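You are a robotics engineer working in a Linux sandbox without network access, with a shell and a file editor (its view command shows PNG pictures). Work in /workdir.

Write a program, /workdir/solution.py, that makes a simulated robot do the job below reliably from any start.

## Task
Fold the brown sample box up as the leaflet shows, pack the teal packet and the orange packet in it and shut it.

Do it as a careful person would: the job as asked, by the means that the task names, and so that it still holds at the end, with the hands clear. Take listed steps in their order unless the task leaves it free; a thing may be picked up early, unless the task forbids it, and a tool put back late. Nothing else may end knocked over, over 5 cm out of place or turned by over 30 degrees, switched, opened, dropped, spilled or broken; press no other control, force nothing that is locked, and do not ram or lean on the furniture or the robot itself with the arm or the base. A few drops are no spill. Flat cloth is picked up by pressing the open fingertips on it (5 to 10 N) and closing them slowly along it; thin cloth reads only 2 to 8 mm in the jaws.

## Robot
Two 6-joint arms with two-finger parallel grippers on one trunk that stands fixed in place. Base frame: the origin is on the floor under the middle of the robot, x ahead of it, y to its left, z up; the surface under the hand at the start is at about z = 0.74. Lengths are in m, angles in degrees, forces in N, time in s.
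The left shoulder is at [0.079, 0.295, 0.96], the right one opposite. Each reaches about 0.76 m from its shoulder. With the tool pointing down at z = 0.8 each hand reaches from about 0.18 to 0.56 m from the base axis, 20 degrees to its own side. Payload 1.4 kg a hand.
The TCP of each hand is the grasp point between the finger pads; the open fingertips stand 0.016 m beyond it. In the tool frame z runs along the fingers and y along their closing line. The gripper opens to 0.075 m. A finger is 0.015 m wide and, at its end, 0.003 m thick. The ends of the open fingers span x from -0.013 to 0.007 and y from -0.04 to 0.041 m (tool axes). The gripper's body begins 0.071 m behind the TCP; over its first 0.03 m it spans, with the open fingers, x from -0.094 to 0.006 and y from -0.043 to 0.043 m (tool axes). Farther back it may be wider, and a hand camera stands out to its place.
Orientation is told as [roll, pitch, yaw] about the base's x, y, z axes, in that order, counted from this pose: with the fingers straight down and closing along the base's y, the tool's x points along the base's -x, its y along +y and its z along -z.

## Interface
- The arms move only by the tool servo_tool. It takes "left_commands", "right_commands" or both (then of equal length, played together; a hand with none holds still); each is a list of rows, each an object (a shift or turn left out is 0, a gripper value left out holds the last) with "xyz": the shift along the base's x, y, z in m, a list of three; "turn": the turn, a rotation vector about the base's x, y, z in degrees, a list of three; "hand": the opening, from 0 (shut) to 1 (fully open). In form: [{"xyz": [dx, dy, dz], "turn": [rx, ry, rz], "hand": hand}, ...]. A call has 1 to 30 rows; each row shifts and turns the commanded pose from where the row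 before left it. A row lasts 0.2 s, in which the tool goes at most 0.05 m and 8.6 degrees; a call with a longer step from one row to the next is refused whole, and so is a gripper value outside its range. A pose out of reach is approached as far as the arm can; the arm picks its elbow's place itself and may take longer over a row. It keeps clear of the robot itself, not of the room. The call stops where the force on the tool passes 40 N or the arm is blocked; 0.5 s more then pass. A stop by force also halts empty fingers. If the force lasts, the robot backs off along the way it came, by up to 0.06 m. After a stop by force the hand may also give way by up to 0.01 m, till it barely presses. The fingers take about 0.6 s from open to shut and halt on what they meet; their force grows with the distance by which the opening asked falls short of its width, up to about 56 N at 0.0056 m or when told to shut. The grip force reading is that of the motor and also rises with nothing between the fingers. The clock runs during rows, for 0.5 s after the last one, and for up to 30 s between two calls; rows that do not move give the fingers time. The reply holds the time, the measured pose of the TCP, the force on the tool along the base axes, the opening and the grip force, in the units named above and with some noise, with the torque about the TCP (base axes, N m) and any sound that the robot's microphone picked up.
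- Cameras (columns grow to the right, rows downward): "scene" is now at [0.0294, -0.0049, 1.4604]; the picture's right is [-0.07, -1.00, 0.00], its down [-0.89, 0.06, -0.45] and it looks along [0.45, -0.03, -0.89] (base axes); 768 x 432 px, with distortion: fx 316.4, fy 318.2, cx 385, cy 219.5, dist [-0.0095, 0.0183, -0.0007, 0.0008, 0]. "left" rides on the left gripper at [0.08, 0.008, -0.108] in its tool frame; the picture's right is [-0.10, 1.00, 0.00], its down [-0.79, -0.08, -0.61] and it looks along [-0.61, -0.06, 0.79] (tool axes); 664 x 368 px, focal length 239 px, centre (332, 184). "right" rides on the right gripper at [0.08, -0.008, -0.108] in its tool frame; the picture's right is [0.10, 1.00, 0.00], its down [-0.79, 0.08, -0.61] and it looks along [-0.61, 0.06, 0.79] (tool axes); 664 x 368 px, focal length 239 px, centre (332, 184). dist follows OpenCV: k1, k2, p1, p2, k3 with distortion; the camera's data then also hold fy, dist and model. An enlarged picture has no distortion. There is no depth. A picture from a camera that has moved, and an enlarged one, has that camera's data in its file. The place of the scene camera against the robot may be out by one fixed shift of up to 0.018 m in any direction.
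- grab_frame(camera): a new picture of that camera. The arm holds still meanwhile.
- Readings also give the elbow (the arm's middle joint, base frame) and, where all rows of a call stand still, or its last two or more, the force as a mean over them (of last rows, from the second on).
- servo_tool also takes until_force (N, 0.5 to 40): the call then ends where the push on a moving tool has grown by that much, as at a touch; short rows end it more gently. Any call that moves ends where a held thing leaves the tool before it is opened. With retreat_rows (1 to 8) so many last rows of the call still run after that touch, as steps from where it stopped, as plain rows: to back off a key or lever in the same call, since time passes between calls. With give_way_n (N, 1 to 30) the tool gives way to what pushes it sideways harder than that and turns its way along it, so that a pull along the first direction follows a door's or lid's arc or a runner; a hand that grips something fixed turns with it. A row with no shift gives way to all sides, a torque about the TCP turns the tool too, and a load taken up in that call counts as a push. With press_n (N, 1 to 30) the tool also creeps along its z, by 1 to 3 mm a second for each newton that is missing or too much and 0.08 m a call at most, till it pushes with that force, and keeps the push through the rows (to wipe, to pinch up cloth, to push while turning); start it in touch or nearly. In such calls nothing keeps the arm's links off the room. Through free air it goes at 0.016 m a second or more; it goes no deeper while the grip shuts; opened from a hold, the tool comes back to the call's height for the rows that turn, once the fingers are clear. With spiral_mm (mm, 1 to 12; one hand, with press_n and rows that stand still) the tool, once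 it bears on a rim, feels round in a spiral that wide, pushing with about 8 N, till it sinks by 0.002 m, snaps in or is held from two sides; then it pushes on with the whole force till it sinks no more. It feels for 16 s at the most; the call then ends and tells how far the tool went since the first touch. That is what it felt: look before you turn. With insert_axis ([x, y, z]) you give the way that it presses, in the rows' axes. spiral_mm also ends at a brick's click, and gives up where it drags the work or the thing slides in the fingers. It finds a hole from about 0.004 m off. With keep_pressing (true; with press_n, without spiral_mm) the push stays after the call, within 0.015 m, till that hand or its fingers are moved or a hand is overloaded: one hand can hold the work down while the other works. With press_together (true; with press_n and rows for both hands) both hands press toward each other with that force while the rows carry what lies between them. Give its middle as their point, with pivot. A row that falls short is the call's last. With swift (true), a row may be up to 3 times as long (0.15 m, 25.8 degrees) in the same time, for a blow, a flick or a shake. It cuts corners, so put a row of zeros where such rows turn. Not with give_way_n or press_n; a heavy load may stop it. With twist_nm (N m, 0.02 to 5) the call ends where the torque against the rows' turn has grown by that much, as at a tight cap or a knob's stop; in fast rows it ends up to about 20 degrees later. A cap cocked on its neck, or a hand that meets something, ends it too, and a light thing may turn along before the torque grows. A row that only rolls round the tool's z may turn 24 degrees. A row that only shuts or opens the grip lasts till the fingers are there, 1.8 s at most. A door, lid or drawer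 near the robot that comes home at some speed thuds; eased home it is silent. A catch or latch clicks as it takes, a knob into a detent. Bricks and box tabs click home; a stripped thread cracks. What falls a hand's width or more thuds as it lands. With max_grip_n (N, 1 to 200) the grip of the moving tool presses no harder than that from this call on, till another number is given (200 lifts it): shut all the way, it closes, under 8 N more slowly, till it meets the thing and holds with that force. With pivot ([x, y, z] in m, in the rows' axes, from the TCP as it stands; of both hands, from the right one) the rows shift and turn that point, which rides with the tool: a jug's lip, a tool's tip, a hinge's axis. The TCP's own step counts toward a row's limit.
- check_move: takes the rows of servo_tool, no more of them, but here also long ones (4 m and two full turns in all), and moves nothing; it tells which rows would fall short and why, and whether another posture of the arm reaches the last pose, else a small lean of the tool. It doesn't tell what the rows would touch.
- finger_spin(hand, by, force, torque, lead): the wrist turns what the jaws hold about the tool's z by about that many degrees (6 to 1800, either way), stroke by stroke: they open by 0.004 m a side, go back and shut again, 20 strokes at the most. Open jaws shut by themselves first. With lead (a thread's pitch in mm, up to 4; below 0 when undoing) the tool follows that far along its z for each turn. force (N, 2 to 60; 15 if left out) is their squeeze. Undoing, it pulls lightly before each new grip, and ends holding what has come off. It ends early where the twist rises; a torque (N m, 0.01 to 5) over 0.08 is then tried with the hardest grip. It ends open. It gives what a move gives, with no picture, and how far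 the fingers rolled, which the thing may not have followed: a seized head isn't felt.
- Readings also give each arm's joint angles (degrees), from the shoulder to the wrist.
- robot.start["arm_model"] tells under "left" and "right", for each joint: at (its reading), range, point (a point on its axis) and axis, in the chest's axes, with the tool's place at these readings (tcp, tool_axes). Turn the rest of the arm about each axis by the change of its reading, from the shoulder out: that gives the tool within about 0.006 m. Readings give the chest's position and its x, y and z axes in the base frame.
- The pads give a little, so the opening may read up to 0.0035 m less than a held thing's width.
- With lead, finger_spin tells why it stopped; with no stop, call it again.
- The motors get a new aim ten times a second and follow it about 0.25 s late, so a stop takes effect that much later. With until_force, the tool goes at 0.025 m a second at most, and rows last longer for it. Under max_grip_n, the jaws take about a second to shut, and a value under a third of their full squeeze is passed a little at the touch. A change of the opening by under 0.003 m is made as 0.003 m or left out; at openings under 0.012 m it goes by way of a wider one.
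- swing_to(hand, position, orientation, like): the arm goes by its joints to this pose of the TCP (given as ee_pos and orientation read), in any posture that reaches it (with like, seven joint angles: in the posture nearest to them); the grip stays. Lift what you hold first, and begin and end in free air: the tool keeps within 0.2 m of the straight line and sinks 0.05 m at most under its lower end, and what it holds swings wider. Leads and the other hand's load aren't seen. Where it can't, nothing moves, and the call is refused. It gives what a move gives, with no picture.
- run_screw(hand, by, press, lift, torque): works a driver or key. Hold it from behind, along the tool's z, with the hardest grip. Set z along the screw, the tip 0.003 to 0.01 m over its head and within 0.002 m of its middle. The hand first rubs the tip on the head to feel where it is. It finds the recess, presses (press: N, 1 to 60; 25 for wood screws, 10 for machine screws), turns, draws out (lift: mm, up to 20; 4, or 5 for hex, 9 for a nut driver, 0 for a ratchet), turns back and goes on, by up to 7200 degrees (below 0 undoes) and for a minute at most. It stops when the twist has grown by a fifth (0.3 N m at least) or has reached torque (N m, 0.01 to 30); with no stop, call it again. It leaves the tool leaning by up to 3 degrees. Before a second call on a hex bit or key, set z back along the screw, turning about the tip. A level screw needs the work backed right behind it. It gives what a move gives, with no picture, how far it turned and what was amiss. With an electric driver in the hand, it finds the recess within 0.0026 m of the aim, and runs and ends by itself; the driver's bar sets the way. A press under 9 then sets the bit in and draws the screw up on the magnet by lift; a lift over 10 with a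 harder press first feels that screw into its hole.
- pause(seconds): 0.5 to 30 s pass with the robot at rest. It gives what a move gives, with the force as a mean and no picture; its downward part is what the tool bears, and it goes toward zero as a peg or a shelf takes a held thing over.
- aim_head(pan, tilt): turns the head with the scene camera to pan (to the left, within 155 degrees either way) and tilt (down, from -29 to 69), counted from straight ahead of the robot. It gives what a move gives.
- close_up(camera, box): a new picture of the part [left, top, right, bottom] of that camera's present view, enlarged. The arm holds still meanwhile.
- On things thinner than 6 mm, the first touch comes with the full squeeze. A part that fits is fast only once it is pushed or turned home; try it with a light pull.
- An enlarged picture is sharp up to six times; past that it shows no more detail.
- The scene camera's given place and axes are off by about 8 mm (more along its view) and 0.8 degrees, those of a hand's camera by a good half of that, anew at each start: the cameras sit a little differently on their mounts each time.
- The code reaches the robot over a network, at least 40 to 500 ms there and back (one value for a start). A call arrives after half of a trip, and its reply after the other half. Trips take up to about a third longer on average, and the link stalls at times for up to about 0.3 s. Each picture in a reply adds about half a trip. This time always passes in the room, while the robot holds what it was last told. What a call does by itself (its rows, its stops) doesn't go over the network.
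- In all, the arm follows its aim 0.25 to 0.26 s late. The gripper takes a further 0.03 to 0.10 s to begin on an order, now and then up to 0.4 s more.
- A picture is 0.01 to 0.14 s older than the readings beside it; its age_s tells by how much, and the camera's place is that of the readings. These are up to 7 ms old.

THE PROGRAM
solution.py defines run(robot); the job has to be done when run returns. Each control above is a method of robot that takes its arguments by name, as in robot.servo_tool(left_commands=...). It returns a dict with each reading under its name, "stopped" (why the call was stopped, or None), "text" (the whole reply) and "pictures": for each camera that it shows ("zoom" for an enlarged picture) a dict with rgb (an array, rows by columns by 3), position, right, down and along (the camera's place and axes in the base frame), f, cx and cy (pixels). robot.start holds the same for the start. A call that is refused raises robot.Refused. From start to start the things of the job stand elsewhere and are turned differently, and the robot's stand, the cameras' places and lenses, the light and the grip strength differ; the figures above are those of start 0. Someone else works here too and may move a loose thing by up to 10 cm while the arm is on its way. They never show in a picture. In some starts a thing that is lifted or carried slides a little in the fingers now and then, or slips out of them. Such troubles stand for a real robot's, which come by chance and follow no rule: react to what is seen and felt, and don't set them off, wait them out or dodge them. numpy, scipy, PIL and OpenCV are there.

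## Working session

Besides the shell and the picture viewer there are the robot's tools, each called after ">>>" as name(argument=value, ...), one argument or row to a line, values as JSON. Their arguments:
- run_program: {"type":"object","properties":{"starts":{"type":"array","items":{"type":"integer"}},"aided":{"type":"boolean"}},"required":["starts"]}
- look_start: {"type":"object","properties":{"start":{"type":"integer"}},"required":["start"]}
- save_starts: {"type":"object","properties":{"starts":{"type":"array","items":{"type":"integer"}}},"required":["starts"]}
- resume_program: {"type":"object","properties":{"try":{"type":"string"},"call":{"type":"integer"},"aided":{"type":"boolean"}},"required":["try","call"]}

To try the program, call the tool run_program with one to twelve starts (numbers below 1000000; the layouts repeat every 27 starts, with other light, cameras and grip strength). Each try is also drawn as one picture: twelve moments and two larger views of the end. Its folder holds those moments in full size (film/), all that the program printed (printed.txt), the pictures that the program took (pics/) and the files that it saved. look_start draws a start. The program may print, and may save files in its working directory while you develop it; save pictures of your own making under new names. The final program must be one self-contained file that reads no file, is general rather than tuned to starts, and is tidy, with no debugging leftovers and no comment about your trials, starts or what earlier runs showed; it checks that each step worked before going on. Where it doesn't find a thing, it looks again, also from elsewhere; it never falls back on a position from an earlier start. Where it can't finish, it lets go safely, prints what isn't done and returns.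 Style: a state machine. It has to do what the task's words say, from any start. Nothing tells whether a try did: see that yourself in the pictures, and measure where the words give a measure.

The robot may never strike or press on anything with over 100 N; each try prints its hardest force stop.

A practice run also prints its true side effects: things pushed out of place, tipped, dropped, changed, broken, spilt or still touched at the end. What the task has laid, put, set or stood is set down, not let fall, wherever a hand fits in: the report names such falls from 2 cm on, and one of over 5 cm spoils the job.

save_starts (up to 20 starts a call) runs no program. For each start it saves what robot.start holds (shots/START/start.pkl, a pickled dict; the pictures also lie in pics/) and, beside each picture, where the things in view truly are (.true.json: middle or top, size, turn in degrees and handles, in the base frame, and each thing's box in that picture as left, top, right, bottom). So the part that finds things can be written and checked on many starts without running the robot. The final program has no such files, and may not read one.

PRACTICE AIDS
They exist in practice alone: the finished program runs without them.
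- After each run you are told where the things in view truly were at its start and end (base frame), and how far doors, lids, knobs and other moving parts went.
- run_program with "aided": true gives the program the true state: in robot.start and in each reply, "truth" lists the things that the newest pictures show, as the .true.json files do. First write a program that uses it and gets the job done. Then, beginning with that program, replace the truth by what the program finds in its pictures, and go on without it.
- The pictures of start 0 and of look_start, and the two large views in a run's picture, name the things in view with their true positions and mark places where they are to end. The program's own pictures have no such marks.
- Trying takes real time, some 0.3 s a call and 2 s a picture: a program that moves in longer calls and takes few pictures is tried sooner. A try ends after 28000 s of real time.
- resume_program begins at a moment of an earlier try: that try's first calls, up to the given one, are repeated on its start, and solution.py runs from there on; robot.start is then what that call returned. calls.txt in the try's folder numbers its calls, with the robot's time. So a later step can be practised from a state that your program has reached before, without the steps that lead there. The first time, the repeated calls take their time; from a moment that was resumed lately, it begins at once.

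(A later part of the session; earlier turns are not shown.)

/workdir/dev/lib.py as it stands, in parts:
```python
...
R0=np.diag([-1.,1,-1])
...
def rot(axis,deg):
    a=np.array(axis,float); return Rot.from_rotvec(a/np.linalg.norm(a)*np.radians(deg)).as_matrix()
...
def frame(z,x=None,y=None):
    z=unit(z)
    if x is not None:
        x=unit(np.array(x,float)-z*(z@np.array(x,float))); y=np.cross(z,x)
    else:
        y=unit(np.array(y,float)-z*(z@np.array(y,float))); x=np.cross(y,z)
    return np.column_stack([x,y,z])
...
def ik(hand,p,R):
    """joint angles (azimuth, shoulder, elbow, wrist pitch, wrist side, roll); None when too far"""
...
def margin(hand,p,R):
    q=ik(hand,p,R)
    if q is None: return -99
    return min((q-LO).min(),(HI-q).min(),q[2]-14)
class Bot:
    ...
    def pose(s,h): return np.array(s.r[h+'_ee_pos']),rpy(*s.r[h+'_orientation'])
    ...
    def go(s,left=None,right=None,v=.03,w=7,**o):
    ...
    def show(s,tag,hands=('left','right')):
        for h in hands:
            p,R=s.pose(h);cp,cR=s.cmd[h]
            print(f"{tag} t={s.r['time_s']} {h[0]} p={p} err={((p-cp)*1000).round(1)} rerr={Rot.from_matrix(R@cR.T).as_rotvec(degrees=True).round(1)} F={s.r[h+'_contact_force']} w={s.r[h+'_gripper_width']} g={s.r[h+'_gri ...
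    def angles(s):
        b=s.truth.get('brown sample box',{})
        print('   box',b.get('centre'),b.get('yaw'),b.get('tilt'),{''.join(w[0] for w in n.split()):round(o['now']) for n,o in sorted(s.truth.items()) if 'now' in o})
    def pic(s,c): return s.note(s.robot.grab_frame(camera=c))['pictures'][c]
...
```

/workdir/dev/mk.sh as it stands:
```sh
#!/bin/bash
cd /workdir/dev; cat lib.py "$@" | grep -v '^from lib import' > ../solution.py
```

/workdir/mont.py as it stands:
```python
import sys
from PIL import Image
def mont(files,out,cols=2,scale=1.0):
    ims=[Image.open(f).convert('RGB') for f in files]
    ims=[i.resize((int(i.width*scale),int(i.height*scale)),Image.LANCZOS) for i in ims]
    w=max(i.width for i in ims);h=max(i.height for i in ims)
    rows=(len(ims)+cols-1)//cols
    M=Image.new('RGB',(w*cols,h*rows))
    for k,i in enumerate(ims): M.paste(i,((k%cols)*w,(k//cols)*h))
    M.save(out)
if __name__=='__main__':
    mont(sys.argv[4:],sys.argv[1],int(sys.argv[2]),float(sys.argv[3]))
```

View /workdir/pics/m.png

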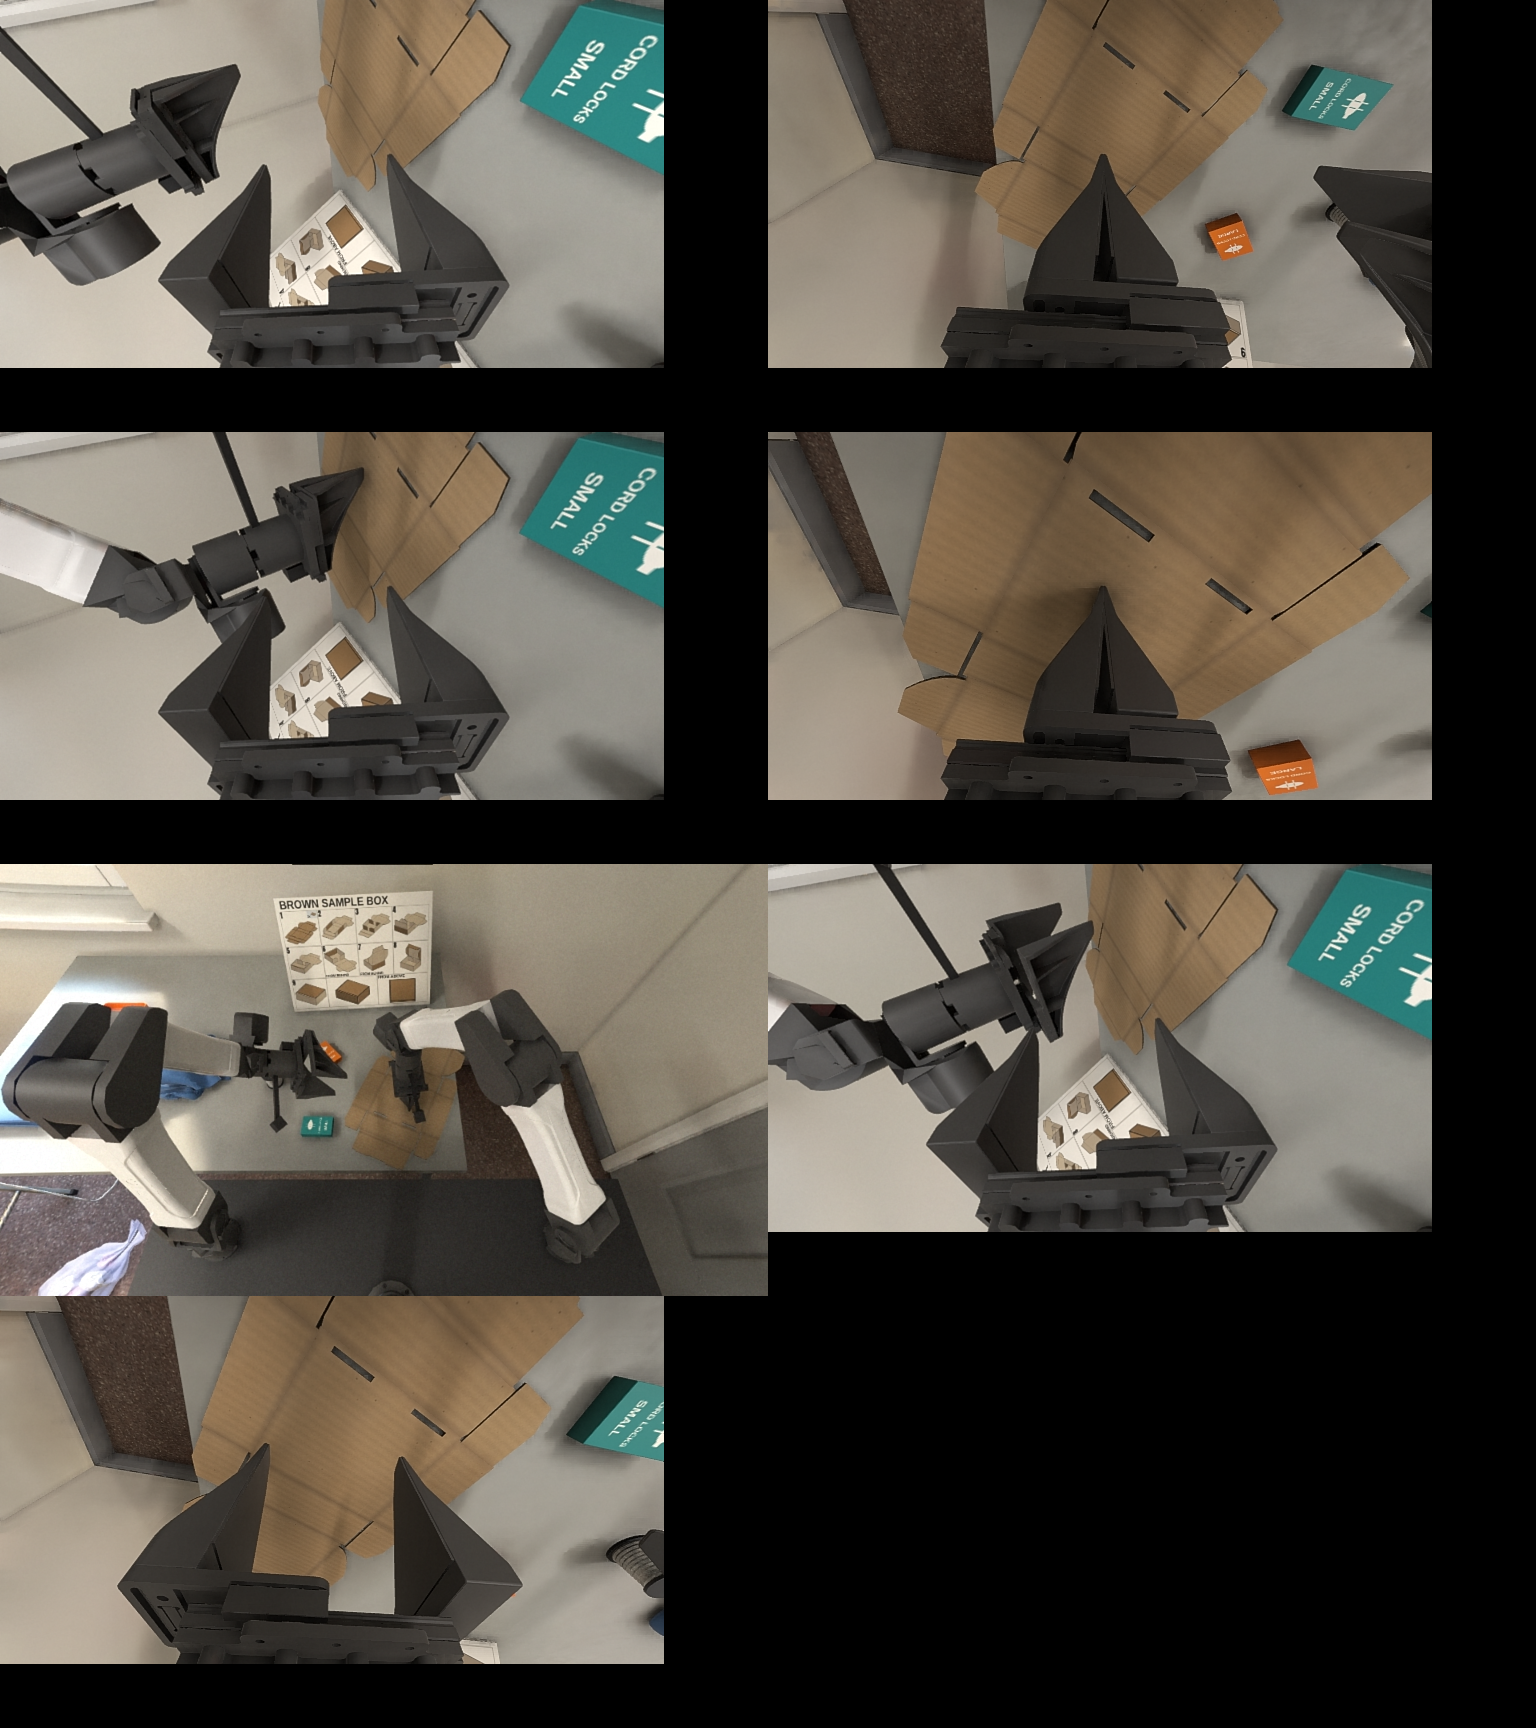

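```bash
cd /workdir/dev; cat >> lib.py <<'E'
def boxframe(b):
    o=b.truth['brown sample box'];y=np.radians(o['yaw'])
    B=np.array([[np.cos(y),-np.sin(y),0],[np.sin(y),np.cos(y),0],[0,0,1]]);c=np.array(o['centre']);c[2]=.74
    return c,B
def tip(P,R): return np.array(P)-.016*R[:,2]
E
cat > e2.py <<'E'
from lib import *
def run(robot):
    b=Bot(robot)
    robot.aim_head(pan=0,tilt=60)
    c,B=boxframe(b)
    W=lambda x,y,z:c+B@np.array([x,y,z])/1000
    Rl=B@frame([np.sin(.6),0,-np.cos(.6)],x=[0,-1,0])
    Rr=B@frame([-np.sin(.6),0,-np.cos(.6)],x=[0,-1,0])
    L=lambda x,y,z:(tip(W(x,y,z),Rl),Rl,0.)
    Rt=lambda x,y,z:(tip(W(x,y,z),Rr),Rr,0.)
    print(ik('left',*L(-20,0,0)[:2]),ik('right',*Rt(130,0,0)[:2]))
    b.go(left=[L(-20,0,100)],right=[Rt(130,0,100)],max_grip_n=10); b.show('a')
    b.go(left=[L(-20,0,-20)],right=[Rt(130,0,-10)],v=.02); b.show('b')
    b.pic('right'); b.angles()
    def s(tag):
        p,R=b.pose('right'); print(tag,(B.T@(p+.016*R[:,2]-c)*1000).round(1),b.r['right_contact_force'],end='');b.angles()
    for x,z in [(120,-10),(112,-10),(110,5),(110,14),(108,20),(100,25),(90,30),(80,32),(72,32),(100,35),(130,50)]:
        b.go(right=[Rt(x,0,z)],v=.005); s((x,z))
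        if z in(20,): b.pic('right')
    b.pic('right');b.pic('scene');b.angles()
E
./mk.sh e2.py
```

```text
(no output)
```

>>> run_program(
  starts=[0],
  aided=true,
)

```text
start 0: the program ran to its end; ended at 25 s after 18 calls; force stops 0; side effects: sample box is still touched; picture: runs/005_start0/film.png
truly, at the start (base frame, m): brown sample box middle [0.386, -0.034, 0.741], turned -114.0 degrees; teal packet middle [0.317, 0.179, 0.749], turned -1.0 degrees; brown sample box inside top [0.388, -0.035, 0.743], turned -114.0 degrees; orange packet middle [0.532, 0.175, 0.749], turned -48.0 degrees; brown sample box right side middle [0.348, -0.122, 0.741], turned to -0.0 degrees (shut 90.0, open 0.0); brown sample box right front ear middle [0.268, -0.086, 0.741], turned to -0.0 degrees (shut 90.0, open 0.0); spool of white cord middle [0.45, 0.31, 0.763], turned 180.0 degrees; brown sample box front wall middle [0.308, 0.0, 0.741], turned to -0.0 degrees (shut 90.0, open 0.0); brown sample box wall top middle [0.283, 0.011, 0.741], turned to -0.0 degrees (shut 90.0, open 0.0); brown sample box right back ear middle [0.426, -0.156, 0.741], turned to 0.0 degrees (shut 90.0, open 0.0); brown sample box inner wall middle [0.258, 0.022, 0.741], turned to 0.0 degrees (shut 90.0, open 0.0); brown sample box left front ear middle [0.345, 0.088, 0.741], turned to -0.0 degrees (shut 90.0, open 0.0); brown sample box back wall middle [0.465, -0.069, 0.741], turned to -0.0 degrees (shut 90.0, open 0.0); brown sample box left side middle [0.425, 0.053, 0.741], turned to -0.0 degrees (shut 90.0, open 0.0); brown sample box left back ear middle [0.503, 0.019, 0.741], turned to 0.0 degrees (shut 90.0, open 0.0); brown sample box right lid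 wing middle [0.507, -0.18, 0.741], turned to 0.0 degrees (shut 90.0, open 0.0)
truly, at the end (base frame, m): brown sample box middle [0.386, -0.035, 0.741], turned -114.0 degrees; teal packet middle [0.317, 0.179, 0.749], turned -1.0 degrees; brown sample box inside top [0.388, -0.036, 0.743], turned -114.0 degrees; orange packet middle [0.532, 0.175, 0.749], turned -48.0 degrees; brown sample box left side middle [0.425, 0.052, 0.742], turned to 0.0 degrees (shut 90.0, open 0.0); brown sample box right side middle [0.348, -0.123, 0.741], turned to -0.0 degrees (shut 90.0, open 0.0); brown sample box back wall middle [0.465, -0.07, 0.741], turned to 0.0 degrees (shut 90.0, open 0.0); brown sample box front wall middle [0.308, -0.001, 0.741], turned to -0.0 degrees (shut 90.0, open 0.0); brown sample box left back ear middle [0.503, 0.017, 0.742], turned to 0.0 degrees (shut 90.0, open 0.0); brown sample box right back ear middle [0.426, -0.157, 0.742], turned to 0.0 degrees (shut 90.0, open 0.0); brown sample box left front ear middle [0.345, 0.087, 0.742], turned to -0.0 degrees (shut 90.0, open 0.0); brown sample box right front ear middle [0.268, -0.087, 0.742], turned to 0.0 degrees (shut 90.0, open 0.0); brown sample box wall top middle [0.283, 0.01, 0.742], turned to -0.0 degrees (shut 90.0, open 0.0); brown sample box inner wall middle [0.258, 0.021, 0.742], turned to -0.0 degrees (shut 90.0, open 0.0); brown sample box lid middle [0.538, -0.103, 0.741], turned to -0.0 degrees (shut 90.0, open 0.0); brown sample box left lid wing middle [0.575, -0.026, 0.741], turned to 0.0 degrees (shut 90.0, open 0.0)
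truly, parts that move: brown sample box right side turns from 90 (shut) to 0 (open) degrees: -0 at the start, -0 to -0 on the way, -0 at the end; brown sample box right front ear turns from 90 (shut) to 0 (open) degrees: -0 at the start, -0 to -0 on the way, 0 at the end; brown sample box front wall turns from 90 (shut) to 0 (open) degrees: -0 at the start, -0 to -0 on the way, -0 at the end; brown sample box wall top turns from 90 (shut) to 0 (open) degrees: -0 at the start, -0 to -0 on the way, -0 at the end; brown sample box right back ear turns from 90 (shut) to 0 (open) degrees: 0 at the start, 0 to 0 on the way, 0 at the end; brown sample box inner wall turns from 90 (shut) to 0 (open) degrees: 0 at the start, 0 to 0 on the way, -0 at the end; brown sample box left front ear turns from 90 (shut) to 0 (open) degrees: -0 at the start, -0 to -0 on the way, -0 at the end; brown sample box back wall turns from 90 (shut) to 0 (open) degrees: -0 at the start, -0 to -0 on the way, 0 at the end
0, 'lbe': 0, 'lfe': 0, 'ls': 0, 'l': 0, 'rbe': 0, 'rfe': 0, 'rlw': 0, 'rs': 0, 'wt': 0}
(120, -10) [126.4   1.9   4.9] [-6.0, -11.3, 17.0]   box [0.386, -0.035, 0.741] -114.0 0 {'bw': 0, 'fw': 0, 'iw': 0, 'lbe': 0, 'lfe': 0, 'ls': 0, 'l': 0, 'rbe': 0, 'rfe': 0, 'rlw': 0, 'rs': 0, 'wt': 0}
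(112, -10) [121.6   2.7   4.8] [-6.7, -13.0, 18.3]   box [0.386, -0.035, 0.741] -114.0 0 {'bw': 0, 'fw': 0, 'iw': 0, 'lbe': 0, 'lfe': 0, 'ls': 0, 'l': 0, 'rbe': 0, 'rfe': 0, 'rlw': 0, 'rs': 0, 'wt': 0}
(110, 5) [118.8   2.6   6.3] [-3.2, -8.6, 5.3]   box [0.386, -0.035, 0.741] -114.0 0 {'bw': 0, 'fw': 0, 'iw': 0, 'lbe': 0, 'lfe': 0, 'ls': 0, 'l': 0, 'rbe': 0, 'rfe': 0, 'rlw': 0, 'rs': 0, 'wt': 0}
(110, 14) [116.    0.3   9.7] [1.8, -3.2, -5.0]   box [0.386, -0.035, 0.741] -114.0 0 {'bw': 0, 'fw': 0, 'iw': 0, 'lbe': 0, 'lfe': 0, 'ls': 0, 'l': 0, 'rbe': 0, 'rfe': 0, 'rlw': 0, 'rs': 0, 'wt': 0}
(108, 20) [113.9  -2.   14. ] [-0.6, -0.1, -3.4]   box [0.386, -0.035, 0.741] -114.0 0 {'bw': 0, 'fw': 0, 'iw': 0, 'lbe': 0, 'lfe': 0, 'llw': 0, 'ls': 0, 'l': 0, 'rbe': 0, 'rfe': 0, 'rlw': 0, 'rs': 0, 'wt': 0}
(100, 25) [103.9  -2.5  19.5] [0.1, -0.9, -3.0]   box [0.386, -0.035, 0.741] -114.0 0 {'bw': 0, 'fw': 0, 'iw': 0, 'lbe': 0, 'lfe': 0, 'llw': 0, 'ls': 0, 'l': 0, 'rbe': 0, 'rfe': 0, 'rlw': 0, 'rs': 0, 'wt': 0}
(90, 30) [93.8 -3.4 26.1] [1.7, -0.7, -5.1]   box [0.386, -0.035, 0.741] -114.0 0 {'bw': 0, 'fw': 0, 'iw': 0, 'lbe': 0, 'lfe': 0, 'llw': 0, 'ls': 0, 'l': 0, 'rbe': 0, 'rfe': 0, 'rlw': 0, 'rs': 0, 'wt': 0}
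(80, 32) [82.1 -3.1 31.2] [-1.6, -1.0, -1.3]   box [0.386, -0.035, 0.741] -114.0 0 {'bw': 0, 'fw': 0, 'iw': 0, 'lbe': 0, 'lfe': 0, 'llw': 0, 'ls': 0, 'l': 0, 'rbe': 0, 'rfe': 0, 'rlw': 0, 'rs': 0, 'wt': 0}
(72, 32) [72.9 -2.  34.6] [-3.2, -1.3, -1.3]   box [0.386, -0.035, 0.741] -114.0 0 {'bw': 0, 'fw': 0, 'iw': 0, 'lbe': 0, 'lfe': 0, 'llw': 0, 'ls': 0, 'l': 0, 'rbe': 0, 'rfe': 0, 'rlw': 0, 'rs': 0, 'wt': 0}
(100, 35) [98.4  2.5 33.4] [4.2, 2.3, -3.3]   box [0.386, -0.035, 0.741] -114.0 0 {'bw': 0, 'fw': 0, 'iw': 0, 'lbe': 0, 'lfe': 0, 'llw': 0, 'ls': 0, 'l': 0, 'rbe': 0, 'rfe': 0, 'rlw': 0, 'rs': 0, 'wt': 0}
(130, 50) [129.2   3.4  47.8] [3.1, 0.6, -2.2]   box [0.386, -0.035, 0.741] -114.0 0 {'bw': 0, 'fw': 0, 'iw': 0, 'lbe': 0, 'lfe': 0, 'llw': 0, 'ls': 0, 'l': 0, 'rbe': 0, 'rfe': 0, 'rlw': 0, 'rs': 0, 'wt': 0}
   box [0.386, -0.035, 0.741] -114.0 0 {'bw': 0, 'fw': 0, 'iw': 0, 'lbe': 0, 'lfe': 0, 'llw': 0, 'ls': 0, 'l': 0, 'rbe': 0, 'rfe': 0, 'rlw': 0, 'rs': 0, 'wt': 0}
```

```bash
cd /workdir; head -8 runs/005_start0/printed.txt | cut -c1-200; cat > last.sh <<'E'
#!/bin/bash
# montage of the newest run's own pictures: last.sh cols scale [first] [last]
cd /workdir; d=$(ls -d runs/*/ | tail -1); fs=$(ls $d/pics/*.png | grep -v /000_ | sed -n "${3:-1},${4:-100}p"); echo $fs | tr ' ' '\n' | xargs -n1 basename | tr '\n' ' '; python3 mont.py pics/m.png $1 $2 $fs
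E
chmod +x last.sh; ./last.sh 2 1
```

```text
[-29.9309  61.9733  70.1403  43.8428 -34.1679  -7.174 ] [  7.4158  28.8985 141.1746  -9.6995  28.8076  36.5029]
a t=4.5 l p=[ 0.3961 -0.0053  0.8559] err=[-1.7  2.2  2.7] rerr=[0.4 0.  0.5] F=[-10.6, 4.9, 0.8] w=0.0315 g=0.1
a t=4.5 r p=[ 0.3295 -0.1604  0.8526] err=[ 0.1  0.6 -0.6] rerr=[-0.6  0.3  0.2] F=[0.8, 1.1, -0.6] w=0.0308 g=0.0
b t=6.5 l p=[ 0.3995 -0.0087  0.7571] err=[ 1.7 -1.2 23.9] rerr=[-1.  -0.3  0.4] F=[-8.3, 5.2, 7.8] w=0.0 g=42.8
b t=6.5 r p=[ 0.3324 -0.1607  0.7574] err=[ 3.   0.3 14.2] rerr=[ 1.3 -0.3 -0.3] F=[-2.5, -5.9, 15.9] w=0.0 g=0.2
   box [0.386, -0.035, 0.741] -114.0 0 {'bw': 0, 'fw': 0, 'iw': 0, 'lbe': 0, 'lfe': 0, 'ls': 0, 'l': 0, 'rbe': 0, 'rfe': 0, 'rlw': 0, 'rs': 0, 'wt': 0}
(120, -10) [126.4   1.9   4.9] [-6.0, -11.3, 17.0]   box [0.386, -0.035, 0.741] -114.0 0 {'bw': 0, 'fw': 0, 'iw': 0, 'lbe': 0, 'lfe': 0, 'ls': 0, 'l': 0, 'rbe': 0, 'rfe': 0, 'rlw': 0, 'rs': 0, 'wt': 0
(112, -10) [121.6   2.7   4.8] [-6.7, -13.0, 18.3]   box [0.386, -0.035, 0.741] -114.0 0 {'bw': 0, 'fw': 0, 'iw': 0, 'lbe': 0, 'lfe': 0, 'ls': 0, 'l': 0, 'rbe': 0, 'rfe': 0, 'rlw': 0, 'rs': 0, 'wt': 0
005_right.png 012_right.png 021_right.png 022_scene.png 
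```

View /workdir/pics/m.png

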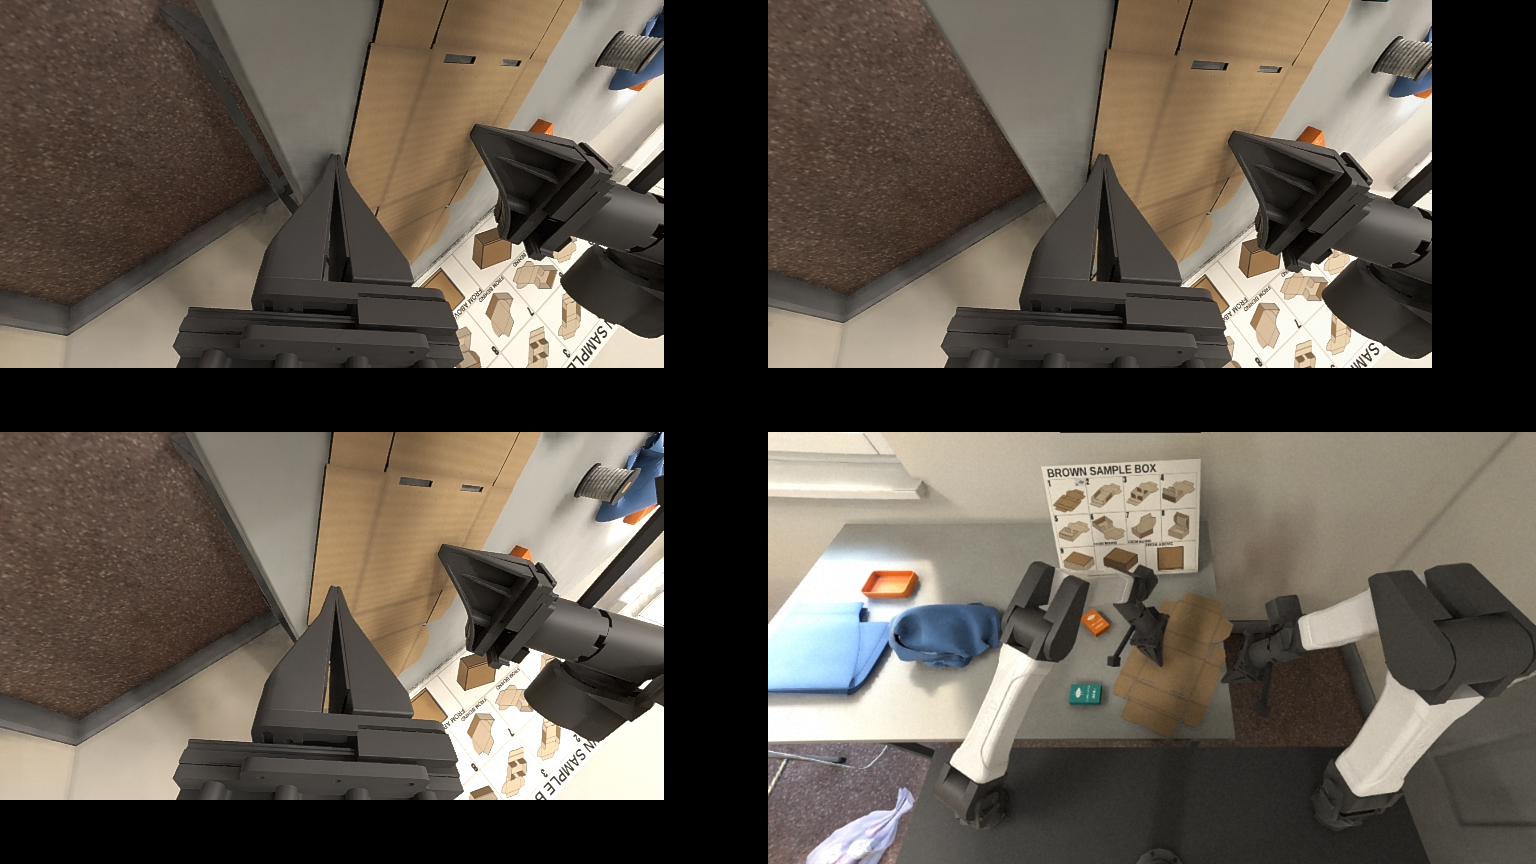

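```bash
cd /workdir/dev; cat > e2.py <<'E'
from lib import *
def run(robot):
    b=Bot(robot)
    robot.aim_head(pan=0,tilt=60)
    c,B=boxframe(b)
    W=lambda x,y,z:c+B@np.array([x,y,z])/1000
    Rl=B@frame([np.sin(.6),0,-np.cos(.6)],x=[0,-1,0])
    Rr=B@frame([-np.sin(.6),0,-np.cos(.6)],x=[0,-1,0])
    L=lambda x,y,z:(tip(W(x,y,z),Rl),Rl,0.)
    Rt=lambda x,y,z:(tip(W(x,y,z),Rr),Rr,0.)
    b.go(left=[L(-20,0,100)],right=[Rt(130,0,100)]); b.pic('scene')
    b.go(left=[L(-20,0,-20)],right=[Rt(130,0,0)],v=.02); b.show('b')
    def s(tag):
        p,R=b.pose('right'); print(tag,(B.T@(p+.016*R[:,2]-c)*1000).round(1),b.r['right_contact_force'],b.truth['brown sample box']['centre'],b.truth['right side']['now'],b.truth['right front ear']['now'])
    for x,z in [(115,0),(108,0),(102,0),(102,8),(102,14),(102,20),(98,25),(90,30),(80,32),(72,32),(100,35),(130,50),(100,35),(72,35),(55,30),(120,50),(72,35),(45,25),(120,50)]:
        b.go(right=[Rt(x,0,z)],v=.005); s((x,z))
        if (x,z) in[(102,0),(102,20),(72,32),(45,25)]: b.pic('right')
    b.pic('right');b.pic('scene');b.angles()
    b.go(left=[L(-60,0,100)],right=[Rt(130,0,100)])
    rng=np.random.default_rng(0);log=[]
    for k in range(60):
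        w={}
        for h,sg in(('left',1),('right',-1)):
            if k%6==0:
                while 1:
                    R=rot(rng.normal(size=3),rng.uniform(0,50))@R0;p=np.array([rng.uniform(.3,.45),sg*rng.uniform(.15,.25),rng.uniform(.88,.93)])
                    if margin(h,p,R)>10:break
            else:
                p,R=b.cmd[h];a=[0,.003,.006,.01,.02,.02][k%6];p=p+rng.normal(size=3)*a*.7;R=rot(rng.normal(size=3),a*100)@R
            w[h]=[(p,R)]
        b.go(**w)
        log.append({h:(ik(h,*b.cmd[h]),ik(h,*b.pose(h)),b.r[h+'_contact_force']) for h in w})
    pickle.dump(log,open('log.pkl','wb'))
E
./mk.sh e2.py
```

```text
(no output)
```

>>> run_program(
  starts=[0],
  aided=true,
)

```text
start 0: the program ran to its end; ended at 122 s after 90 calls; force stops 0; side effects: none; picture: runs/006_start0/film.png
truly, at the start (base frame, m): brown sample box middle [0.386, -0.034, 0.741], turned -114.0 degrees; teal packet middle [0.317, 0.179, 0.749], turned -1.0 degrees; brown sample box inside top [0.388, -0.035, 0.743], turned -114.0 degrees; orange packet middle [0.532, 0.175, 0.749], turned -48.0 degrees; brown sample box right side middle [0.348, -0.122, 0.741], turned to -0.0 degrees (shut 90.0, open 0.0); brown sample box right front ear middle [0.268, -0.086, 0.741], turned to -0.0 degrees (shut 90.0, open 0.0); spool of white cord middle [0.45, 0.31, 0.763], turned 180.0 degrees; brown sample box front wall middle [0.308, 0.0, 0.741], turned to -0.0 degrees (shut 90.0, open 0.0); brown sample box wall top middle [0.283, 0.011, 0.741], turned to -0.0 degrees (shut 90.0, open 0.0); brown sample box right back ear middle [0.426, -0.156, 0.741], turned to 0.0 degrees (shut 90.0, open 0.0); brown sample box inner wall middle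 [0.258, 0.022, 0.741], turned to 0.0 degrees (shut 90.0, open 0.0); brown sample box left front ear middle [0.345, 0.088, 0.741], turned to -0.0 degrees (shut 90.0, open 0.0); brown sample box back wall middle [0.465, -0.069, 0.741], turned to -0.0 degrees (shut 90.0, open 0.0); brown sample box left side middle [0.425, 0.053, 0.741], turned to -0.0 degrees (shut 90.0, open 0.0); brown sample box left back ear middle [0.503, 0.019, 0.741], turned to 0.0 degrees (shut 90.0, open 0.0); brown sample box right lid wing middle [0.507, -0.18, 0.741], turned to 0.0 degrees (shut 90.0, open 0.0)
truly, at the end (base frame, m): brown sample box middle [0.386, -0.035, 0.742], turned -114.0 degrees; teal packet middle [0.317, 0.179, 0.749], turned -1.0 degrees; brown sample box inside top [0.388, -0.036, 0.743], turned -114.0 degrees; orange packet middle [0.532, 0.175, 0.749], turned -48.0 degrees; spool of white cord middle [0.45, 0.31, 0.763], turned 180.0 degrees; brown sample box right side middle [0.347, -0.122, 0.742], turned to 0.0 degrees (shut 90.0, open 0.0); brown sample box left front ear middle [0.345, 0.088, 0.742], turned to 0.0 degrees (shut 90.0, open 0.0); brown sample box right back ear middle [0.425, -0.157, 0.742], turned to 0.0 degrees (shut 90.0, open 0.0); brown sample box left side middle [0.425, 0.053, 0.742], turned to 0.0 degrees (shut 90.0, open 0.0); brown sample box right front ear middle [0.268, -0.087, 0.742], turned to 0.0 degrees (shut 90.0, open 0.0); brown sample box right lid wing middle [0.506, -0.181, 0.741], turned to -0.0 degrees (shut 90.0, open 0.0); brown sample box left back ear middle [0.503, 0.018, 0.742], turned to 0.0 degrees (shut 90.0, open 0.0); brown sample box back wall middle [0.465, -0.07, 0.742], turned to 0.0 degrees (shut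 90.0, open 0.0); brown sample box front wall middle [0.308, 0.0, 0.742], turned to 0.0 degrees (shut 90.0, open 0.0); brown sample box wall top middle [0.283, 0.011, 0.742], turned to -0.0 degrees (shut 90.0, open 0.0); brown sample box lid middle [0.538, -0.102, 0.742], turned to -0.0 degrees (shut 90.0, open 0.0)
truly, parts that move: brown sample box right side turns from 90 (shut) to 0 (open) degrees: -0 at the start, -0 to -0 on the way, 0 at the end; brown sample box right front ear turns from 90 (shut) to 0 (open) degrees: -0 at the start, -0 to -0 on the way, 0 at the end; brown sample box front wall turns from 90 (shut) to 0 (open) degrees: -0 at the start, -0 to -0 on the way, 0 at the end; brown sample box wall top turns from 90 (shut) to 0 (open) degrees: -0 at the start, -0 to -0 on the way, -0 at the end; brown sample box right back ear turns from 90 (shut) to 0 (open) degrees: 0 at the start, 0 to 0 on the way, 0 at the end; brown sample box inner wall turns from 90 (shut) to 0 (open) degrees: 0 at the start, 0 to 0 on the way, -0 at the end; brown sample box left front ear turns from 90 (shut) to 0 (open) degrees: -0 at the start, -0 to -0 on the way, 0 at the end; brown sample box back wall turns from 90 (shut) to 0 (open) degrees: -0 at the start, -0 to -0 on the way, 0 at the end
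b t=6.1 l p=[ 0.3993 -0.0083  0.7572] err=[ 1.5 -0.8 24. ] rerr=[-0.6 -0.1  0.5] F=[-5.8, 4.6, 8.8] w=0.0 g=42.8
b t=6.1 r p=[ 0.3328 -0.1619  0.758 ] err=[ 3.4 -0.9  4.8] rerr=[-0.4 -0.6  0.1] F=[-1.2, -1.5, 6.9] w=0.0 g=37.5
(115, 0) [122.6   1.8   5. ] [-3.3, -6.4, 8.2] [0.386, -0.035, 0.741] 0.0 0.0
(108, 0) [118.1   0.4   5. ] [-6.3, -8.5, 10.2] [0.387, -0.035, 0.741] 0.0 0.0
(102, 0) [117.3  -0.1   4.8] [-8.6, -12.8, 14.2] [0.387, -0.035, 0.741] 0.0 0.0
(102, 8) [117.2   0.4   5.7] [-2.9, -9.6, 4.6] [0.387, -0.035, 0.741] 0.0 0.0
(102, 14) [117.3  -0.2   6.2] [-1.1, -6.6, -2.7] [0.387, -0.035, 0.741] 0.0 0.0
(102, 20) [114.6  -7.2   9.8] [-2.2, -2.1, -1.3] [0.387, -0.035, 0.741] 0.0 0.0
(98, 25) [104.9  -0.9  18. ] [-0.9, -0.4, -3.5] [0.387, -0.035, 0.741] 0.0 0.0
(90, 30) [94.8 -1.2 24. ] [-1.2, -1.0, -3.8] [0.387, -0.035, 0.741] 0.0 0.0
(80, 32) [83.7 -2.6 28.6] [1.7, -1.1, -2.6] [0.387, -0.035, 0.741] 0.0 0.0
(72, 32) [74.3 -1.9 33. ] [-3.9, -0.8, -1.4] [0.387, -0.035, 0.741] 0.0 0.0
(100, 35) [99.2  2.  31.7] [5.0, 0.7, -0.4] [0.387, -0.035, 0.741] 0.0 0.0
(130, 50) [128.2   4.4  48. ] [3.7, 0.7, -2.6] [0.387, -0.035, 0.741] 0.0 0.0
(100, 35) [103.7  -4.5  36.5] [-3.3, -2.1, 2.1] [0.387, -0.035, 0.741] 0.0 0.0
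(72, 35) [74.7 -3.7 38.1] [-3.3, -2.8, 2.2] [0.387, -0.035, 0.741] 0.0 0.0
(55, 30) [59.5 -4.2 31.1] [-3.7, -1.9, 0.5] [0.387, -0.035, 0.741] 0.0 0.0
(120, 50) [117.3   2.8  46. ] [6.3, 2.9, -5.0] [0.387, -0.035, 0.741] 0.0 0.0
(72, 35) [75.6 -4.7 36.2] [-3.1, -2.3, 4.0] [0.387, -0.035, 0.741] 0.0 0.0
(45, 25) [47.9 -4.3 25.5] [-3.9, -1.7, 2.4] [0.386, -0.035, 0.741] 0.0 0.0
(120, 50) [117.2   1.5  47.4] [3.1, 1.6, -3.4] [0.386, -0.035, 0.741] 0.0 0.0
   box [0.386, -0.035, 0.741] -114.0 0 {'bw': 0, 'fw': 0, 'iw': 0, 'lbe': 0, 'lfe': 0, 'llw': 0, 'ls': 0, 'l': 0, 'rbe': 0, 'rfe': 0, 'rlw': 0, 'rs': 0, 'wt': 0}
```

```bash
cd /workdir; head -22 runs/006_start0/printed.txt; ./last.sh 2 1; python3 - <<'E'
import pickle,numpy as np
np.set_printoptions(precision=2,suppress=True,linewidth=200)
L=pickle.load(open('/workdir/runs/006_start0/log.pkl','rb'))
for k in range(1,25):
    a,b=L[k-1]['right'],L[k]['right']
    print('dcmd',b[0]-a[0],'dmeas',b[1]-a[1],'err',b[1]-b[0])
E
```

```text
b t=6.1 l p=[ 0.3993 -0.0083  0.7572] err=[ 1.5 -0.8 24. ] rerr=[-0.6 -0.1  0.5] F=[-5.8, 4.6, 8.8] w=0.0 g=42.8
b t=6.1 r p=[ 0.3328 -0.1619  0.758 ] err=[ 3.4 -0.9  4.8] rerr=[-0.4 -0.6  0.1] F=[-1.2, -1.5, 6.9] w=0.0 g=37.5
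(115, 0) [122.6   1.8   5. ] [-3.3, -6.4, 8.2] [0.386, -0.035, 0.741] 0.0 0.0
(108, 0) [118.1   0.4   5. ] [-6.3, -8.5, 10.2] [0.387, -0.035, 0.741] 0.0 0.0
(102, 0) [117.3  -0.1   4.8] [-8.6, -12.8, 14.2] [0.387, -0.035, 0.741] 0.0 0.0
(102, 8) [117.2   0.4   5.7] [-2.9, -9.6, 4.6] [0.387, -0.035, 0.741] 0.0 0.0
(102, 14) [117.3  -0.2   6.2] [-1.1, -6.6, -2.7] [0.387, -0.035, 0.741] 0.0 0.0
(102, 20) [114.6  -7.2   9.8] [-2.2, -2.1, -1.3] [0.387, -0.035, 0.741] 0.0 0.0
(98, 25) [104.9  -0.9  18. ] [-0.9, -0.4, -3.5] [0.387, -0.035, 0.741] 0.0 0.0
(90, 30) [94.8 -1.2 24. ] [-1.2, -1.0, -3.8] [0.387, -0.035, 0.741] 0.0 0.0
(80, 32) [83.7 -2.6 28.6] [1.7, -1.1, -2.6] [0.387, -0.035, 0.741] 0.0 0.0
(72, 32) [74.3 -1.9 33. ] [-3.9, -0.8, -1.4] [0.387, -0.035, 0.741] 0.0 0.0
(100, 35) [99.2  2.  31.7] [5.0, 0.7, -0.4] [0.387, -0.035, 0.741] 0.0 0.0
(130, 50) [128.2   4.4  48. ] [3.7, 0.7, -2.6] [0.387, -0.035, 0.741] 0.0 0.0
(100, 35) [103.7  -4.5  36.5] [-3.3, -2.1, 2.1] [0.387, -0.035, 0.741] 0.0 0.0
(72, 35) [74.7 -3.7 38.1] [-3.3, -2.8, 2.2] [0.387, -0.035, 0.741] 0.0 0.0
(55, 30) [59.5 -4.2 31.1] [-3.7, -1.9, 0.5] [0.387, -0.035, 0.741] 0.0 0.0
(120, 50) [117.3   2.8  46. ] [6.3, 2.9, -5.0] [0.387, -0.035, 0.741] 0.0 0.0
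(72, 35) [75.6 -4.7 36.2] [-3.1, -2.3, 4.0] [0.387, -0.035, 0.741] 0.0 0.0
(45, 25) [47.9 -4.3 25.5] [-3.9, -1.7, 2.4] [0.386, -0.035, 0.741] 0.0 0.0
(120, 50) [117.2   1.5  47.4] [3.1, 1.6, -3.4] [0.386, -0.035, 0.741] 0.0 0.0
   box [0.386, -0.035, 0.741] -114.0 0 {'bw': 0, 'fw': 0, 'iw': 0, 'lbe': 0, 'lfe': 0, 'llw': 0, 'ls': 0, 'l': 0, 'rbe': 0, 'rfe': 0, 'rlw': 0, 'rs': 0, 'wt': 0}
003_scene.png 009_right.png 013_right.png 019_right.png 032_right.png 034_right.png 035_scene.png dcmd [ 0.68  0.31  0.12 -0.35 -0.15  0.67] dmeas [ 0.3  -0.37  0.38 -0.01 -0.16  0.18] err [-0.04  0.63 -0.31 -0.9   0.77 -0.14]
dcmd [ 0.4  -0.76  0.57 -0.5   0.08  0.6 ] dmeas [ 0.52 -0.83  0.42  0.06 -0.33  0.56] err [ 0.07  0.56 -0.46 -0.34  0.35 -0.19]
dcmd [-1.07  0.13 -2.63  3.5   1.17 -1.22] dmeas [-0.65  0.12 -1.51  3.25  0.43 -0.43] err [ 0.5   0.56  0.66 -0.59 -0.38  0.61]
dcmd [ 3.38  2.04  2.66 -6.63 -2.78  4.49] dmeas [ 3.05  1.45  1.35 -6.08 -1.9   3.82] err [ 0.17 -0.03 -0.65 -0.04  0.5  -0.06]
dcmd [-8.21  3.93 -3.69  3.29  3.56 -6.75] dmeas [-7.62  3.63 -2.39  2.14  2.33 -6.09] err [ 0.76 -0.33  0.65 -1.19 -0.72  0.6 ]
dcmd [ 29.76  46.4  -74.32  50.28 -38.63  23.58] dmeas [ 28.85  46.12 -75.47  51.73 -37.4   22.63] err [-0.16 -0.62 -0.5   0.26  0.51 -0.36]
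dcmd [ 0.28  0.28 -0.55  0.3  -0.14  0.52] dmeas [ 0.1   0.34 -0.15 -0.02  0.02  0.13] err [-0.33 -0.56 -0.09 -0.06  0.67 -0.74]
dcmd [ 0.44 -1.    3.72 -3.18  0.12  0.36] dmeas [ 0.49  0.08  3.55 -2.77 -0.03  0.46] err [-0.28  0.52 -0.26  0.36  0.52 -0.65]
dcmd [ 0.41  2.38 -5.31  3.19  0.53  1.32] dmeas [ 0.36  1.04 -5.12  2.51  0.1   1.42] err [-0.33 -0.83 -0.08 -0.32  0.09 -0.55]
dcmd [ 0.79 -4.2   5.64 -2.28  1.4  -0.52] dmeas [ 1.04 -2.01  5.02 -1.25  0.84  0.13] err [-0.08  1.35 -0.7   0.71 -0.47  0.11]
dcmd [ 0.8   0.12 -1.32 -0.11 -1.16  0.98] dmeas [ 1.01 -0.39 -0.59 -0.22 -0.5   0.86] err [ 0.13  0.84  0.03  0.59  0.2  -0.01]
dcmd [ -9.35  -7.38  16.73   1.06   0.08 -36.22] dmeas [ -9.29  -7.79  17.04   0.55   0.41 -36.03] err [0.19 0.44 0.34 0.08 0.52 0.18]
dcmd [ 0.11  1.02 -2.01  1.25  0.09 -0.02] dmeas [ 0.04  0.03 -0.29  0.09 -0.06  0.05] err [ 0.12 -0.55  2.06 -1.08  0.38  0.25]
dcmd [-0.4  -1.01  0.88 -0.44 -0.42 -0.82] dmeas [-0.15 -0.03 -0.56  0.42 -0.19 -0.34] err [ 0.37  0.43  0.62 -0.22  0.6   0.73]
dcmd [-0.63  0.97 -1.39 -0.51  0.5  -0.47] dmeas [-0.77 -0.01 -0.83 -0.45  0.03 -0.9 ] err [ 0.23 -0.56  1.18 -0.16  0.14  0.3 ]
dcmd [-0.58  1.55 -2.75  0.48 -1.71 -1.85] dmeas [-0.62  1.27 -2.63  0.11 -1.22 -1.79] err [ 0.18 -0.83  1.31 -0.52  0.63  0.37]
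dcmd [-1.89 -0.42  3.01 -3.4   1.48 -1.07] dmeas [-1.68  0.06  2.13 -2.84  0.39 -1.19] err [ 0.39 -0.35  0.43  0.04 -0.46  0.25]
dcmd [ 5.87 -7.7   5.4  -2.53 -2.85 38.59] dmeas [ 5.23 -6.47  4.95 -2.34 -1.75 38.04] err [-0.25  0.88 -0.02  0.23  0.64 -0.3 ]
dcmd [ 0.15 -0.74  1.03 -0.52  0.13 -0.01] dmeas [ 0.13 -0.48  0.56 -0.51 -0.05 -0.04] err [-0.26  1.14 -0.5   0.24  0.46 -0.33]
dcmd [-0.66 -0.24  0.73 -0.16  0.13 -0.32] dmeas [-0.22 -0.64  1.14 -0.41  0.01 -0.1 ] err [ 0.18  0.75 -0.09 -0.01  0.33 -0.12]
dcmd [-0.58 -2.75  3.81 -1.44 -0.12  0.31] dmeas [-0.55 -2.59  3.76 -0.96  0.03  0.19] err [ 0.21  0.9  -0.14  0.47  0.48 -0.24]
dcmd [-2.28  1.19  1.85 -2.15 -0.57 -0.76] dmeas [-2.28 -0.01  1.98 -2.21 -0.6  -0.4 ] err [ 0.2  -0.3  -0.01  0.42  0.45  0.12]
dcmd [-3.64 -0.73 -1.84  1.28  1.56 -4.82] dmeas [-3.79 -0.1  -0.57  0.24  0.45 -4.73] err [ 0.06  0.34  1.27 -0.63 -0.66  0.21]
dcmd [  3.43  -6.83  17.3  -22.33  14.56 -59.6 ] dmeas [  2.99  -6.43  15.89 -21.46  14.93 -59.7 ] err [-0.38  0.74 -0.15  0.25 -0.29  0.11]
```

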